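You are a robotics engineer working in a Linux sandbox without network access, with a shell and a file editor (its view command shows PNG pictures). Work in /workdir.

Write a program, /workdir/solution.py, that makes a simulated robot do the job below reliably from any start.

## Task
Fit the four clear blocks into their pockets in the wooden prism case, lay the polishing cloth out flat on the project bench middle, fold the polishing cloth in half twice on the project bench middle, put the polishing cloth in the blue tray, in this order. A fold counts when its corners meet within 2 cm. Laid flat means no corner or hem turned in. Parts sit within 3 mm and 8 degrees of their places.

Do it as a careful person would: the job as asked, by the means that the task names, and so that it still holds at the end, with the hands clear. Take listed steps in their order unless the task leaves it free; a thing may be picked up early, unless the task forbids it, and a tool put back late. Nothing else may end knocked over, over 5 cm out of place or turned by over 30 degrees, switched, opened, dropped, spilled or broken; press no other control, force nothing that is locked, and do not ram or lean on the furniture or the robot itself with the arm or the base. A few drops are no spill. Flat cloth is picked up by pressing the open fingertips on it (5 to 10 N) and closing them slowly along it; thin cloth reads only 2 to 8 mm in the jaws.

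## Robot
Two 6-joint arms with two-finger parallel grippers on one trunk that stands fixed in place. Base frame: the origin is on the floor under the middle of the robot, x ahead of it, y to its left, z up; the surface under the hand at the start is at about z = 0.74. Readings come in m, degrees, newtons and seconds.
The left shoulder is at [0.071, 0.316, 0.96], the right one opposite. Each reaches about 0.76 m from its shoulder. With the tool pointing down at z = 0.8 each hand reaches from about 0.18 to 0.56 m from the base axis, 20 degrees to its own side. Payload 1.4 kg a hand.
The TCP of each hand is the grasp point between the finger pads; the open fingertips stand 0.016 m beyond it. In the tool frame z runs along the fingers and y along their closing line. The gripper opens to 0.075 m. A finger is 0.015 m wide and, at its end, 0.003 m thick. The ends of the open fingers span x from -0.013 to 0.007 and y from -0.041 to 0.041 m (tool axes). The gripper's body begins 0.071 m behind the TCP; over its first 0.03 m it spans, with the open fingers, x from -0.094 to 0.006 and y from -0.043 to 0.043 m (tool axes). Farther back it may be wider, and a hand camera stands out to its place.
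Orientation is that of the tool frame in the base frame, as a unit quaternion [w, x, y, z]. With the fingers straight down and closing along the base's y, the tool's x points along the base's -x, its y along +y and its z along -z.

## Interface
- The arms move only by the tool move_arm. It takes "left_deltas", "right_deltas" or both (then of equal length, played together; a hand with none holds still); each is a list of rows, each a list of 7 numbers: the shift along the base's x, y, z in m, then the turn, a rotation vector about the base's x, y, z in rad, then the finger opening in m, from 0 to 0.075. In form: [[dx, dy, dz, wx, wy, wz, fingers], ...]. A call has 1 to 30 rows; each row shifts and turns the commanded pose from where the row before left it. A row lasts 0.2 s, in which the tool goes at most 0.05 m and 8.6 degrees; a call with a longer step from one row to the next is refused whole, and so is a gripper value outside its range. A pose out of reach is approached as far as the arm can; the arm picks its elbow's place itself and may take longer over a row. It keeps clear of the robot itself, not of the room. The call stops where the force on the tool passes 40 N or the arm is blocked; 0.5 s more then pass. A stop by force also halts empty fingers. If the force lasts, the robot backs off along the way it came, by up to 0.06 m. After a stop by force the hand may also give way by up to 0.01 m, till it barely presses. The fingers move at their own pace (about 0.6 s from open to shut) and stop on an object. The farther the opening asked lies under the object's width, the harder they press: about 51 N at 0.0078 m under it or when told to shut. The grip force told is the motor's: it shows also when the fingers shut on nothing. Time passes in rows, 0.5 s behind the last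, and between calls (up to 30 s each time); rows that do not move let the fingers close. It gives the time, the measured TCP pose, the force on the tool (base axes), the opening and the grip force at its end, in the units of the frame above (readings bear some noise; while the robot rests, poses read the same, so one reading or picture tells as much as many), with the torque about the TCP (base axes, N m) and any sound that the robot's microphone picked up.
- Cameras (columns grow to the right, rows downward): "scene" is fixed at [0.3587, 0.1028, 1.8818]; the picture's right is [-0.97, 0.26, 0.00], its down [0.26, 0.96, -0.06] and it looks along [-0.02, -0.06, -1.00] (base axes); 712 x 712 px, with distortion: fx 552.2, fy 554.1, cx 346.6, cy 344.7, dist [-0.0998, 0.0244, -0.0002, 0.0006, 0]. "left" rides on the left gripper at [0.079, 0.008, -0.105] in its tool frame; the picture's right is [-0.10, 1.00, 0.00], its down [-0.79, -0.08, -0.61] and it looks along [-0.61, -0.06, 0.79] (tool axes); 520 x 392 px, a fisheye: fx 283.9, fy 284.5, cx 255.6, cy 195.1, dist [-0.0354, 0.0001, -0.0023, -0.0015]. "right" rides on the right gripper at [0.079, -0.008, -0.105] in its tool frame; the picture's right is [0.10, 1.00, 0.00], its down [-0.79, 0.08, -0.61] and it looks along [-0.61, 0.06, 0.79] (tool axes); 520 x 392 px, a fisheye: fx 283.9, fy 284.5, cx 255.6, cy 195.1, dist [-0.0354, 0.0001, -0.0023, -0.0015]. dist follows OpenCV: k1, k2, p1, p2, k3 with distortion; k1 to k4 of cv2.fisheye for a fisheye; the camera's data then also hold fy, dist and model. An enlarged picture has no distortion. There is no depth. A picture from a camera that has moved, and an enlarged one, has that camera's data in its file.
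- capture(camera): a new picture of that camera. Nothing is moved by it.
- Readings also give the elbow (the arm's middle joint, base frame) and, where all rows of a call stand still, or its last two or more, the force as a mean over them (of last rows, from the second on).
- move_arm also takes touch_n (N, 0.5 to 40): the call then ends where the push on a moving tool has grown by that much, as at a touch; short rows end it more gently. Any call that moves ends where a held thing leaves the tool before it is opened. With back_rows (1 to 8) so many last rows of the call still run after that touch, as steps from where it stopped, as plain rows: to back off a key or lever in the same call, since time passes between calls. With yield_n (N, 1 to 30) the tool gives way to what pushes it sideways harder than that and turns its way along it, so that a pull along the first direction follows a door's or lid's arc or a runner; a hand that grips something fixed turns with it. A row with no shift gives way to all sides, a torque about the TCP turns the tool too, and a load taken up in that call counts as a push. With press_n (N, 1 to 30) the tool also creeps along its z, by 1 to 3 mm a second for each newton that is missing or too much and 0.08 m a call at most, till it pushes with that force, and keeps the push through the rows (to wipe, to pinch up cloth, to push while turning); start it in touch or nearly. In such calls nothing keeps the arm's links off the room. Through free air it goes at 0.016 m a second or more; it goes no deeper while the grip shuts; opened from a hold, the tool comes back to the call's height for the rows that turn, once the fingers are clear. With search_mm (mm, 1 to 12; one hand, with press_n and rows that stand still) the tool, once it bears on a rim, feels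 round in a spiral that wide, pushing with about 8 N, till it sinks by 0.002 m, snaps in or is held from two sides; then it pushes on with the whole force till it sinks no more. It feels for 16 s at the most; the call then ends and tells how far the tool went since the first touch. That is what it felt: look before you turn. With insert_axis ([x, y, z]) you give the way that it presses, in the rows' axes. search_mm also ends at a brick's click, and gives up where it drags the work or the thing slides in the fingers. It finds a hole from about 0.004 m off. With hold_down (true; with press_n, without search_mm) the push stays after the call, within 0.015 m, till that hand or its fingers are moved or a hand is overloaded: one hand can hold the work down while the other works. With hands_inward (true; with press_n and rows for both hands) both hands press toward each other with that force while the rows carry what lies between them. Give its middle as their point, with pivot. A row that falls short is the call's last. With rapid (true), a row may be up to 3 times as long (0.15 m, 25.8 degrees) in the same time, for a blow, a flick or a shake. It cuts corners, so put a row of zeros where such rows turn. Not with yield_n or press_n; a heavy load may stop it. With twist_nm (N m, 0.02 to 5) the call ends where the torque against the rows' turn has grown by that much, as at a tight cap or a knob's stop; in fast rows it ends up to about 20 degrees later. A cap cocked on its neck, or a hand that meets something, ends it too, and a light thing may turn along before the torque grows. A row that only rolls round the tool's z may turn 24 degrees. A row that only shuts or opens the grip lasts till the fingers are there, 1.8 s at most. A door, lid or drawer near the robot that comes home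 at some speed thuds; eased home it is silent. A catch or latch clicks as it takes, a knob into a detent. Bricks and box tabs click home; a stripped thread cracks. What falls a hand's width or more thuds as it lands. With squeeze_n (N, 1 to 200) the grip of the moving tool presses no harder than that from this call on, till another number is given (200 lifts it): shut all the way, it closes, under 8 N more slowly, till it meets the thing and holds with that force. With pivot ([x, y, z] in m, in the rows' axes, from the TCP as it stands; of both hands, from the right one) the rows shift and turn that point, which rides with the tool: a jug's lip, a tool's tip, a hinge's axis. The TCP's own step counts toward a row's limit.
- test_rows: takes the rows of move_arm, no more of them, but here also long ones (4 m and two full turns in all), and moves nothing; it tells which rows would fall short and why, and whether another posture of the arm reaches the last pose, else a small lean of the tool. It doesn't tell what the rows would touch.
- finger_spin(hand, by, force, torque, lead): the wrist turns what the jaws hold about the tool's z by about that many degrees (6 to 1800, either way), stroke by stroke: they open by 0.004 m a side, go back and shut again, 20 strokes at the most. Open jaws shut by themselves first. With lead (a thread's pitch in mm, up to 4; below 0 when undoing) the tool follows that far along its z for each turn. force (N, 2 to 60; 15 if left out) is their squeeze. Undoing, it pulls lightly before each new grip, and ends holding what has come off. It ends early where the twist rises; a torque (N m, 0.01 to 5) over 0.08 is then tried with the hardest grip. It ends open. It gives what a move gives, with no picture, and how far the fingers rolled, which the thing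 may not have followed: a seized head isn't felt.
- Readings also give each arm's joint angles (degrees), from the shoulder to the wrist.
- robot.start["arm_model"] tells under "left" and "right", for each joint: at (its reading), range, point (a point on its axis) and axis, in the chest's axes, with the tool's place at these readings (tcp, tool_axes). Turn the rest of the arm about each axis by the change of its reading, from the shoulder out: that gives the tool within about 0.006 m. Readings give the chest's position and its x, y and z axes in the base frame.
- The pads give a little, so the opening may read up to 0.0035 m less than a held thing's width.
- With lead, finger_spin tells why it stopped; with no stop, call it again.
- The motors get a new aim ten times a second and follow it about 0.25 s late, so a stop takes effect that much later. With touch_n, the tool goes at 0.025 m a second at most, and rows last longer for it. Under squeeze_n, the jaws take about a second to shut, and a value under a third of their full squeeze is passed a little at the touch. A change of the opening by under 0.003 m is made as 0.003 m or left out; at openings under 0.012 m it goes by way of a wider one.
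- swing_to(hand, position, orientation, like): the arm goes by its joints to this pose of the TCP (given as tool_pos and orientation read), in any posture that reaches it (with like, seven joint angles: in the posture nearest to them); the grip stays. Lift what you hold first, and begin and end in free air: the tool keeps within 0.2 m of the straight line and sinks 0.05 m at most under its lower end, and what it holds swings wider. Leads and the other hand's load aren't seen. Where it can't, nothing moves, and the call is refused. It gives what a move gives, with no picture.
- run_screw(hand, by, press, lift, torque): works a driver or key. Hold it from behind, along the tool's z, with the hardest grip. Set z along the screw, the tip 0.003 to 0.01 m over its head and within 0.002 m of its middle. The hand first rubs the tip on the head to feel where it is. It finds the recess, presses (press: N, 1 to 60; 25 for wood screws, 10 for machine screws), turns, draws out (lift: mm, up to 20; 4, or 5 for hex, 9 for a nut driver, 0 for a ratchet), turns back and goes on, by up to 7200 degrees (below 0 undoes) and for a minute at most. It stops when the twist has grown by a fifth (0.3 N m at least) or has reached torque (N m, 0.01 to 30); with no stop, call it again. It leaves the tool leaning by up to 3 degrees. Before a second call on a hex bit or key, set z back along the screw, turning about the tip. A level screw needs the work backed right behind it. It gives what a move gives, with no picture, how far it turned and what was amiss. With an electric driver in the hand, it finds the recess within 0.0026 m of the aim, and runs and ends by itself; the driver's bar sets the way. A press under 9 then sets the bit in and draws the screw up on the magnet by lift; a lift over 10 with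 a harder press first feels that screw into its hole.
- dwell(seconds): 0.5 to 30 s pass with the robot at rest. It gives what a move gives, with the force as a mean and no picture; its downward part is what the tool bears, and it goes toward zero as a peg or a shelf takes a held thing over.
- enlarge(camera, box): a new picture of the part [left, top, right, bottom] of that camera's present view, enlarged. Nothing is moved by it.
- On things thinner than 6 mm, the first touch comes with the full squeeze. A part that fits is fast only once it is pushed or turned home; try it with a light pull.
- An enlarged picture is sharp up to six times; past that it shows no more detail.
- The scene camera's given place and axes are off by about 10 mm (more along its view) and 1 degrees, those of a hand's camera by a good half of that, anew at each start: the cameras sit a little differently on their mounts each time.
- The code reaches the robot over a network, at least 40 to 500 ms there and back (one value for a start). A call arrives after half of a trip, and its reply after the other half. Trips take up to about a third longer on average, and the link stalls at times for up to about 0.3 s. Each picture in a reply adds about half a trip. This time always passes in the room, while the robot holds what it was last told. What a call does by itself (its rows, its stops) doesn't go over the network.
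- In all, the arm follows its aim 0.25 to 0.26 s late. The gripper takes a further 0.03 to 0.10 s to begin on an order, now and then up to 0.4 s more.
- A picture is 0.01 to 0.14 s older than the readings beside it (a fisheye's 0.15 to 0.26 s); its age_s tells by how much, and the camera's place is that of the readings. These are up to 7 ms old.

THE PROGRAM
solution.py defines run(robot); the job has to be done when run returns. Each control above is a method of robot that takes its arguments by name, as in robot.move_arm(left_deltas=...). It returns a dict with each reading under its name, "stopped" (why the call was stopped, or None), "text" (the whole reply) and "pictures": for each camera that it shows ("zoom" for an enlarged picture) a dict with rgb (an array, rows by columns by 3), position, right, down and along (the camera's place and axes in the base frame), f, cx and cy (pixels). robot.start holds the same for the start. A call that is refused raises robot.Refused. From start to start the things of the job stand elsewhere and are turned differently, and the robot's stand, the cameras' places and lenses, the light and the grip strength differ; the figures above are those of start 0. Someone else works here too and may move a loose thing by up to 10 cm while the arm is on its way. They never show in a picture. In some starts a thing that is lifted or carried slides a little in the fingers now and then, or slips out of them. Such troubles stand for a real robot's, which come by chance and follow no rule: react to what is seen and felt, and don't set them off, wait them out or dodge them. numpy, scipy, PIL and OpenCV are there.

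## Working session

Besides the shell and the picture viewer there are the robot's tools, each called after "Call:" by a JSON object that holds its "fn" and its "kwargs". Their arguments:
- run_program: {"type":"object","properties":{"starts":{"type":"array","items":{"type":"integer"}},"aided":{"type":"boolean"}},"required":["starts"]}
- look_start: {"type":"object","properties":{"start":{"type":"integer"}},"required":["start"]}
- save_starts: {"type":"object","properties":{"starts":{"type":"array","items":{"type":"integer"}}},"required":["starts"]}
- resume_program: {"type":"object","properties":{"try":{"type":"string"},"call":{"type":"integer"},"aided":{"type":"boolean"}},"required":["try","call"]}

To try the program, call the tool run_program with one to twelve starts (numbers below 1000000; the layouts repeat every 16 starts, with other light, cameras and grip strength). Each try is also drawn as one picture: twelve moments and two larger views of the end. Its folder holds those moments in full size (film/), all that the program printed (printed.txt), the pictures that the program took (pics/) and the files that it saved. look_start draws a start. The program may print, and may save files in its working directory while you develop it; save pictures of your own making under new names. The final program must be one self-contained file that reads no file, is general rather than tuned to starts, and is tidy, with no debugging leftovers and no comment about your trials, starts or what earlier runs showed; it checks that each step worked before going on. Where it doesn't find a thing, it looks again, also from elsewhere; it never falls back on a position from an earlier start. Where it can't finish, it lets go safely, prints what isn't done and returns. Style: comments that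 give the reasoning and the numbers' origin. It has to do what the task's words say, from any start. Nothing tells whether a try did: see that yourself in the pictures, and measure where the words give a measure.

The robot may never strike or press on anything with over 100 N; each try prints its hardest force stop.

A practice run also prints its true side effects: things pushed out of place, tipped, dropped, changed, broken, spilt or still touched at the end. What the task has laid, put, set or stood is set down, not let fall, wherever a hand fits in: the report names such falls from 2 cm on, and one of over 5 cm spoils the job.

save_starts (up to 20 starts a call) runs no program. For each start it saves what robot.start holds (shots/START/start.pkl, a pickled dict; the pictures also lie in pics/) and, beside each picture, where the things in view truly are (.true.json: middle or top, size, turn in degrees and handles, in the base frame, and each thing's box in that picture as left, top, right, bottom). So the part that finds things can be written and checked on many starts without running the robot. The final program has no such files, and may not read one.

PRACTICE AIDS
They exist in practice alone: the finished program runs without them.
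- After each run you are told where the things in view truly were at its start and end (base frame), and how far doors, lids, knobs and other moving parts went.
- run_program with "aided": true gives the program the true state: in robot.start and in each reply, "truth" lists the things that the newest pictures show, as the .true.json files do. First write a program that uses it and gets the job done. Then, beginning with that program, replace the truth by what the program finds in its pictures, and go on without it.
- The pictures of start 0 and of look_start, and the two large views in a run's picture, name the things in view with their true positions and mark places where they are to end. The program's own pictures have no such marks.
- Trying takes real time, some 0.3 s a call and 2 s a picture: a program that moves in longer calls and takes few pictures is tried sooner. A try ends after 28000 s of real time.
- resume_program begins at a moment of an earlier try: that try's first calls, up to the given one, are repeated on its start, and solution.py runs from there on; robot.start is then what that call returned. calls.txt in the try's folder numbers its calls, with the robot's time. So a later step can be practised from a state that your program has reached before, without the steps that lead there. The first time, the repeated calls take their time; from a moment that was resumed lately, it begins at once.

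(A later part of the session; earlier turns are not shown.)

```bash
cd /workdir; cd src; COLS=10 SIZE=200 python3 cm.py 035 0 1 3 4 6 9 12 13; for s in 0 1 3 4 6 9 12 13; do echo S$s $(grep variant ../runs/035_start$s/log.txt) $(grep -E "^end" ../runs/035_start$s/log.txt); grep -E "laid|missed|STOP|strained" ../runs/035_start$s/log.txt | cut -c1-60 | awk '{printf "%s %s %s; ",$1,$2,$3}' | cut -c1-330; echo; done; tail -4 ../runs/035_start7/log.txt | cut -c1-400
```

```text
S0 variant False 0.06 end 137 1399.9307413101196
laid toward 0.342; STOP pinch stopped; laid away 0.266; laid toward 0.209; laid away 0.245; laid toward 0.226; laid away 0.255; laid toward 0.241; laid away 0.243; laid toward 0.228; 

S1 variant True 0.06 end 143 1691.4958138465881
laid away 0.216; laid away 0.34; laid away 0.364; missed  ; laid toward 0.267; laid away 0.272; laid toward 0.267; laid away 0.238; laid toward 0.27; 

S3 variant False 0.06 end 132 1232.7404005527496
laid toward 0.249; laid away 0.252; missed  ; laid toward 0.271; laid away 0.245; laid toward 0.207; STOP pinch stopped; laid away 0.242; laid toward 0.207; missed  ; 

S4 variant True 0.06 end 196 1503.6629207134247
laid away 0.337; laid toward 0.251; laid away 0.222; STOP pinch stopped; laid toward 0.214; laid away 0.263; laid away 0.263; laid toward 0.242; STOP pinch stopped; laid away 0.258; laid toward 0.243; 

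S6 variant True 0.06 end 208 1911.3007714748383
laid away 0.323; laid away 0.365; laid away 0.336; laid toward 0.27; laid away 0.264; laid toward 0.273; laid away 0.27; laid toward 0.276; laid away 0.245; 

S9 variant False 0.054 end 147 1506.6757798194885
laid toward 0.329; laid away 0.228; laid toward 0.276; laid toward 0.275; laid toward 0.23; STOP pinch stopped; laid away 0.245; laid toward 0.229; laid away 0.245; laid toward 0.226; 

S12 variant True 0.06 end 158 1431.7821998596191
STOP pinch stopped; laid away 0.305; laid away 0.367; laid toward 0.224; STOP pinch stopped; laid away 0.288; STOP pinch stopped; laid toward 0.256; STOP pinch stopped; laid away 0.277; laid toward 0.271; laid away 0.268; laid toward 0.269; 

S13 variant True 0.06 end 220 2222.2579176425934
laid away 0.329; STOP stopped in; laid toward 0.258; STOP pinch stopped; laid away 0.294; laid toward 0.407; laid away 0.229; STOP pinch stopped; laid toward 0.402; laid away 0.235; laid toward 0.256; laid away 0.252; 

    raise Trouble("no two corners of the cloth can be reached")
<run_path>.Trouble: no two corners of the cloth can be reached

end 9 40.2749810218811
```

View /workdir/v/a.png

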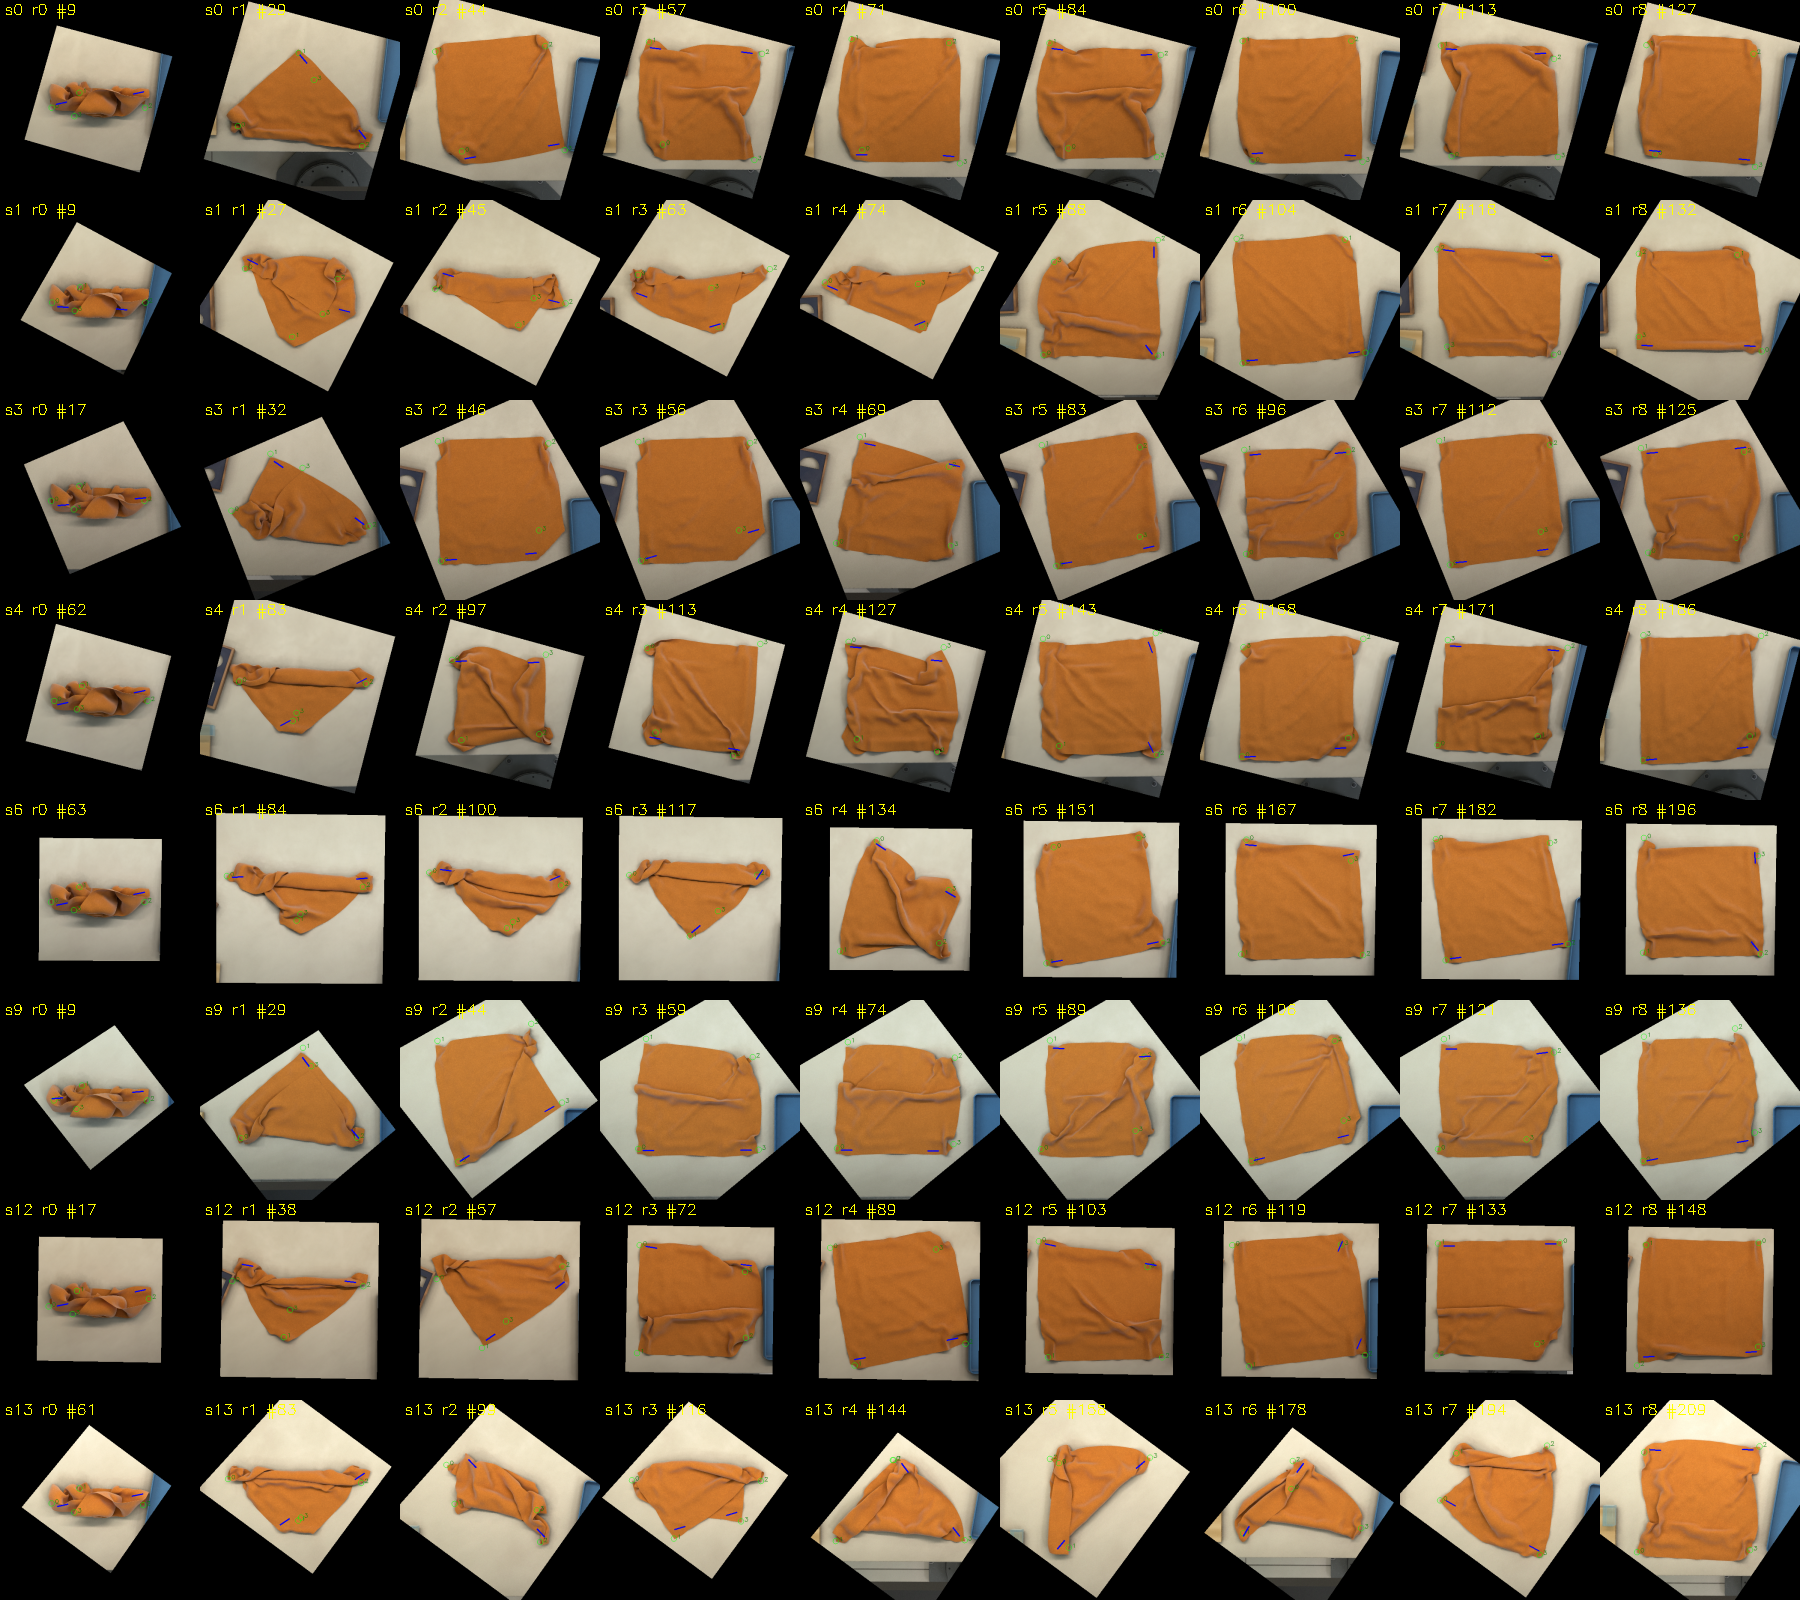

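```bash
cd /workdir; ls src; wc -l src/[a-z]_*.py
```

```text
a_geom.py
b_motion.py
c_fit.py
cals.py
cm.py
cx.py
d_calib.py
dev.py
e1.py
e10.py
e10b.py
e11.py
e11b.py
e12.py
e12b.py
e13.py
e13b.py
e14.py
e14b.py
e15.py
e15b.py
e16.py
e16b.py
e17.py
e17b.py
e18.py
e18b.py
e19.py
e19b.py
e2.py
e20.py
e20b.py
e21.py
e21b.py
e22.py
e22b.py
e23.py
e23b.py
e24.py
e24b.py
e25.py
e25b.py
e26.py
e3.py
e4.py
e5.py
e6.py
e7.py
e8.py
e9.py
e_room.py
f_blocks.py
g_plan.py
h_setup.py
hm.py
i_blockjob.py
j_cloth.py
k0.py
k1.py
k_clothhands.py
l_clothjob.py
load.py
log.txt
m1.py
m2.py
m3.py
m4.py
m5.py
m6.py
m7.py
mont.py
rp.py
t1.py
t10.py
t11.py
t12.py
t13.py
t14.py
t15.py
t16.py
t17.py
t18.py
t19.py
t2.py
t20.py
t21.py
t22.py
t23.py
t24.py
t3.py
t30.py
t31.py
t32.py
t33.py
t34.py
t35.py
t36.py
t4.py
t40.py
t41.py
t42.py
t43.py
t44.py
t5.py
t6.py
t7.py
t8.py
t9.py
   275 src/a_geom.py
   264 src/b_motion.py
   292 src/c_fit.py
    86 src/d_calib.py
    76 src/e_room.py
    99 src/f_blocks.py
   172 src/g_plan.py
   137 src/h_setup.py
   361 src/i_blockjob.py
    93 src/j_cloth.py
   147 src/k_clothhands.py
   242 src/l_clothjob.py
  2244 total
```

```bash
cd /workdir; cat src/j_cloth.py src/k_clothhands.py
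```

```text
# ---------------------------------------------------------------------------
# Seeing the cloth
# ---------------------------------------------------------------------------

SIDE = 0.345

Tip = namedtuple("Tip", "place inward clean")      # clean: from 0 to 1, how like a corner of the cloth it is


def redness(rgb):
    return np.log((rgb[..., 0] + 8) / (rgb[..., 1] + 8))


def line_through(points):
    """The line that fits the points: their middle, its direction from first to last, and how far they stray."""
    middle = points.mean(0)
    _, spreads, axes = np.linalg.svd(points - middle, full_matrices=False)
    return middle, axes[0] * np.sign(axes[0] @ (points[-1] - points[0])), spreads[1] / math.sqrt(len(points))


class Lie:
    """How the cloth lies, by its outline seen from above."""

    def __init__(self, view, low, high, bare=0.05):
        """`bare` is the redness of the bench."""
        self.plan = plan = Plan(view, low, high, 0.001, BENCH_Z + 0.002)
        mask = plan.seen & (redness(cv2.GaussianBlur(plan.rgb, (0, 0), 0.8)) > bare + CLOTH_RED)
        core = blobs_in(ndimage.binary_opening(mask, iterations=5), 0.003, plan.step)
        if not core:
            raise Trouble("the cloth can't be seen")
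        self.mask = ndimage.binary_fill_holes(ndimage.binary_dilation(core[0], iterations=15, mask=ndimage.binary_opening(mask)))
        contour = max(cv2.findContours(self.mask.astype(np.uint8), cv2.RETR_EXTERNAL, cv2.CHAIN_APPROX_NONE)[0], key=len)
        if cv2.contourArea(contour, oriented=True) < 0:
            contour = np.ascontiguousarray(contour[::-1])
        self.rim = plan.place(contour[:, 0])        # anticlockwise
        self.vertices = plan.place(cv2.approxPolyDP(contour, 5, True)[:, 0])
        self.share = self.mask.sum() * plan.step ** 2 / SIDE ** 2
        self.middle = plan.xy[self.mask].mean(0)
        self.depths = cv2.distanceTransform(self.mask.astype(np.uint8), cv2.DIST_L2, 5) * plan.step

    def depth(self, points):
        """How far points lie inside the outline; 0 outside."""
        return sample(self.depths, (np.asarray(points)[..., :2] - self.plan.low) / self.plan.step)

    def rim_from(self, point):
        return np.roll(self.rim, -np.linalg.norm(self.rim - point, axis=1).argmin(), 0)

    def tips(self):
        """The pointed places of the outline. At a corner of the cloth two straight hems meet squarely."""
        tips = []
        for point in self.vertices:
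            rim = self.rim_from(point)
            (a, onward, stray_a), (b, back, stray_b) = line_through(rim[6:55]), line_through(rim[-6:-55:-1])
            angle = (heading(back) - heading(onward)) % (2 * math.pi)
            if 0 < angle < 145 * DEG:
                meeting = a + onward * cross2(b - a, back) / cross2(onward, back)
                blunt = np.linalg.norm(rim - meeting, axis=1).min()
                clean = math.exp(-((angle - 90 * DEG) / (22 * DEG)) ** 2 - ((stray_a + stray_b) / 0.005) ** 2 - (blunt / 0.011) ** 2)
                tips.append(Tip(meeting if blunt < 0.005 else point, unit(onward + back), clean))
        return tips

    def bulge(self, a, b):
        """How far the shorter stretch of the outline between two of its points strays from a straight line."""
        rim = self.rim_from(a)
        end = np.linalg.norm(rim - b, axis=1).argmin()
        return min(np.abs(cross2(part - a, unit(b - a))).max() for part in (rim[:end + 1], rim[end:]))

    def quadrangle(self):
        """The four corners (anticlockwise) at which lines along the outline's sides meet, and how far
        that figure and the outline are apart at the worst place."""
        corners = cv2.boxPoints(cv2.minAreaRect(self.rim.astype(np.float32))).astype(float)
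        corners = corners[::int(np.sign(cross2(corners[1] - corners[0], corners[2] - corners[1])))]
        for _ in range(3):
            lines = []
            for a, b in zip(corners, np.roll(corners, -1, 0)):
                nearest = cdist(np.linspace(a, b, 41)[4:-4], self.rim).argmin(1)
                lines.append(line_through(self.rim[nearest])[:2])
            corners = np.array([p + u * cross2(q - p, v) / (cross2(u, v) + 1e-9) for (p, u), (q, v) in zip(lines[-1:] + lines, lines)])
        apart = cdist(np.linspace(corners, np.roll(corners, -1, 0), 100).reshape(-1, 2), self.rim)
        return corners, max(apart.min(0).max(), apart.min(1).max())


def side_lengths(corners):
    return np.linalg.norm(np.roll(corners, -1, 0) - corners, axis=1)


def halving_line(corners, direction):
    """The middles of the two opposite sides whose connection runs most nearly in this direction."""
    middles = at_height((corners + np.roll(corners, -1, 0)) / 2, BENCH_Z)
    first = max(range(4), key=lambda i: unit(middles[i - 2] - middles[i]) @ along(direction))
    return middles[first], middles[first - 2]


# ---------------------------------------------------------------------------
# Handling cloth. Moves are given for the fingertips; the hands lean as their reach demands.
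# ---------------------------------------------------------------------------

FINGERTIP = vec(0.004, 0, TIP)
PINCH_SPAN = 0.04       # a narrower pinch often fails to raise a pleat in this cloth
PINCH_FORCE = 8.0


def fingertip(T):
    return apply(T, FINGERTIP)


def tip_pose(tip, facing, lean):
    R = tool_axes(facing, lean)
    return pose(R, tip - R @ FINGERTIP)


def stance_of(T):
    """(facing, lean) of a tool whose closing line is level."""
    facing = heading(T[:3, 1]) - math.pi / 2
    return vec(wrap(facing), math.atan2(T[:3, 2] @ along(facing), -T[2, 2]))


class ClothHands:
    def __init__(self, place):
        self.place, self.rig, self.room = place, place.rig, place.room
        self.facing_play = 30 * DEG

    def strain(self, hand, tip, stance, facing, other):
        """How awkward a stance is where `facing` is wanted; from 50 on it can't be taken.
        `other` is the bulk of the other arm."""
        T = tip_pose(tip, *stance)
        q = hand.joints(T)
        margins = vec((spare(q) - 2 * DEG) / (12 * DEG), self_clearance(q) / 0.02,
                      (self.room.body_clearance(hand, T) - 0.005) / 0.02,
                      1 if other is None else (space_between(hand.bulk(T), other) - 0.015) / 0.04)
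        return ((wrap(stance[0] - facing) / self.facing_play) ** 2 + ((stance[1] - 10 * DEG) / (40 * DEG)) ** 2
                + 3 * (np.maximum(0, 1 - margins) ** 2).sum() + 50 * (margins.min() < 0))

    def best_stance(self, hand, tip, facing, near=None, other=None):
        """(strain, stance) for the fingertips at a point; the search starts from the stance `near`."""
        def best_of(stances):
            return min((self.strain(hand, tip, stance, facing, other), *stance) for stance in stances)

        best = (math.inf,) if near is None else best_of([near])
        if best[0] > 50:
            best = min(best, best_of(itertools.product(facing + vec(-50, -25, 0, 25, 50) * DEG, np.arange(-16, 90, 11) * DEG)))
        for step in vec(8, 4, 2) * DEG:
            while (nearby := best_of(best[1:] + step * np.array([[1, 0], [-1, 0], [0, 1], [0, -1]])))[0] < best[0]:
                best = nearby
        return best[0], vec(*best[1:])

    def poses_for(self, goals, near=None):
        """The summed strain and the tool poses for {hand: (fingertip, facing)}, with the arms clear of each other."""
        stances, strains = {hand: near and stance_of(near[hand]) for hand in goals}, {}
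        bulks = {}
        for hand in list(goals) * len(goals):
            other = next((bulk for owner, bulk in bulks.items() if owner is not hand), None)
            strains[hand], stances[hand] = self.best_stance(hand, *goals[hand], stances[hand], other)
            bulks[hand] = hand.bulk(tip_pose(goals[hand][0], *stances[hand]))
            if len(bulks) == 2 and space_between(*bulks.values()) > 0.055:
                break
        return sum(strains.values()), {hand: tip_pose(goals[hand][0], *stances[hand]) for hand in goals}

    def lead(self, *stations, speed=0.12, **options):
        """Leads hands together through stations, each {hand: (fingertip, facing)}. Says whether they got there."""
        hands = list(stations[0])
        poses, ways = {hand: hand.aim for hand in hands}, {hand: [] for hand in hands}
        last = np.array([[*fingertip(hand.aim), stance_of(hand.aim)[0]] for hand in hands])
        for station in stations:
            goal = np.array([[*station[hand][0], station[hand][1]] for hand in hands])
            goal[:, 3] = last[:, 3] + wrap(goal[:, 3] - last[:, 3])
            pieces = int(np.linalg.norm((goal - last)[:, :3], axis=1).max() / 0.06) + 1
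            for marks in np.linspace(last, goal, pieces + 1)[1:]:
                strain, onward = self.poses_for({hand: (mark[:3], mark[3]) for hand, mark in zip(hands, marks)}, poses)
                if strain > 50:
                    log('  strained', marks.ravel(), [stance_of(T) / DEG for T in onward.values()])
                rows = max(rows_needed(poses[hand], onward[hand], speed) for hand in hands)
                for hand in hands:
                    ways[hand] += line(poses[hand], onward[hand], rows=rows)
                poses = onward
            last = goal
        stopped = self.rig.play({hand: eased(hand.aim, way) for hand, way in ways.items()}, **options)
        if stopped:
            log('  STOP', stopped, [l for l in self.rig.robot.last['text'].split('\n') if 'row' in l])
        return not stopped

    def grip_for(self, hand, lie, point, facing, margin):
        """(strain, pose) of the pinch nearest to a point that has both fingertips `margin` inside the outline."""
        spots = at_height(box_points((-0.05, -0.05, 0), (0.05, 0.05, 0), (51, 51, 1))[:, :2] + point[:2], BENCH_Z)
        tip, stance = spots[np.argmin(np.linalg.norm(spots[:, :2] - point[:2], axis=1) + (lie.depth(spots) < 0.015))], None
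        for _ in range(2):
            strain, stance = self.best_stance(hand, tip, facing, stance)
            across = along(stance[0] + math.pi / 2) * (PINCH_SPAN / 2 + 0.0015)
            depths = np.minimum(lie.depth(spots + across), lie.depth(spots - across))
            tip = spots[np.argmin(np.linalg.norm(spots[:, :2] - point[:2], axis=1) + 20 * np.maximum(0, margin - depths))]
        T = tip_pose(tip, *stance)
        return strain + 50 * (self.room.clearance(apply(raised(T, 0.004), finger_points(PINCH_SPAN)), bench=False) < 0.003), T

    def holds(self, hand):
        """Shut on nothing the jaws read 0; one pleat of this cloth reads 1.6 mm."""
        return hand.opening > 0.0007

    def hover(self, poses, span=PINCH_SPAN):
        """Takes hands through free air to just over their pinches."""
        goals = {hand: (fingertip(T) + 0.085 * EZ, stance_of(T)[0]) for hand, T in poses.items()}
        ways = {hand: free_way(self.room, hand, hand.aim, T) for hand, T in self.poses_for(goals, poses)[1].items()}
        if self.rig.play(ways, {hand: span for hand in ways}):
            log('  STOP hover', [l for l in self.rig.robot.last['text'].split('\n') if 'row' in l])

    def pinch(self, poses, force=PINCH_FORCE, shut=0.0):
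        """Presses the open fingertips on the cloth and shuts them slowly; says whether they all hold it."""
        rig, poses = self.rig, dict(poses)
        rig.play({hand: eased(hand.aim, line(hand.aim, raised(T, 0.012), rows=4)) for hand, T in poses.items()})
        ways = {}
        for hand, T in poses.items():
            poses[hand] = T = shifted(T, -np.clip(gap(hand.aim, hand.at)[:3], -0.004, 0.004) * vec(1, 1, 0))
            ways[hand] = line(hand.aim, T, rows=2) + line(T, hand.pressing(T, force), rows=3)
        stopped = rig.play({hand: way + way[-1:] * 9 for hand, way in ways.items()}, {hand: shut + (hand.grip - shut) * np.r_[np.ones(6), np.linspace(1, 0, 8)] for hand in ways})
        if stopped:
            log('  STOP pinch', stopped)
            rig.play({hand: way[-1:] * 4 for hand, way in ways.items()}, {hand: np.linspace(hand.opening, shut, 4) for hand in ways})
        for hand, T in poses.items():
            log('  ', rig.robot.n, hand.side, 'shut', (gap(T, hand.at) * S6).round(1), 'F', hand.force, hand.opening, rig.robot.last[hand.side + '_grasp_force'], (stance_of(T) / DEG).round())
        rig.play({hand: line(hand.aim, T, rows=2) + [raised(T, 0.012)] for hand, T in poses.items()})
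        log('   up', [hand.opening for hand in poses])
        return all(map(self.holds, poses))

    def stretch(self, span):
        """Moves the hands apart along y till the cloth between them is taut, which shows as their lag behind
        their aims (about 2 N at 6 mm each). Gives the distance of the fingertips with that pull eased."""
        left, right = self.rig.hands
        while True:
            distance = (fingertip(left.at) - fingertip(right.at))[1]
            lag = (fingertip(left.aim) - fingertip(right.aim))[1] - distance
            if lag > 0.012 or distance > 1.4 * SIDE or not (self.holds(left) and self.holds(right)):
                return distance - 0.25 * lag
            step = 0.009 + max(0, span - distance) / 2
            if not self.lead({hand: (fingertip(hand.aim) + EY * hand.sign * step, stance_of(hand.aim)[0]) for hand in (left, right)}, speed=0.08):
                return distance

    def let_go(self, *hands, rise=0.07):
        self.rig.play({hand: [hand.aim] * 4 for hand in hands}, {hand: np.linspace(0.016, PINCH_SPAN, 4) for hand in hands})
        self.lead({hand: (fingertip(hand.aim) + rise * EZ, stance_of(hand.aim)[0]) for hand in hands})
```

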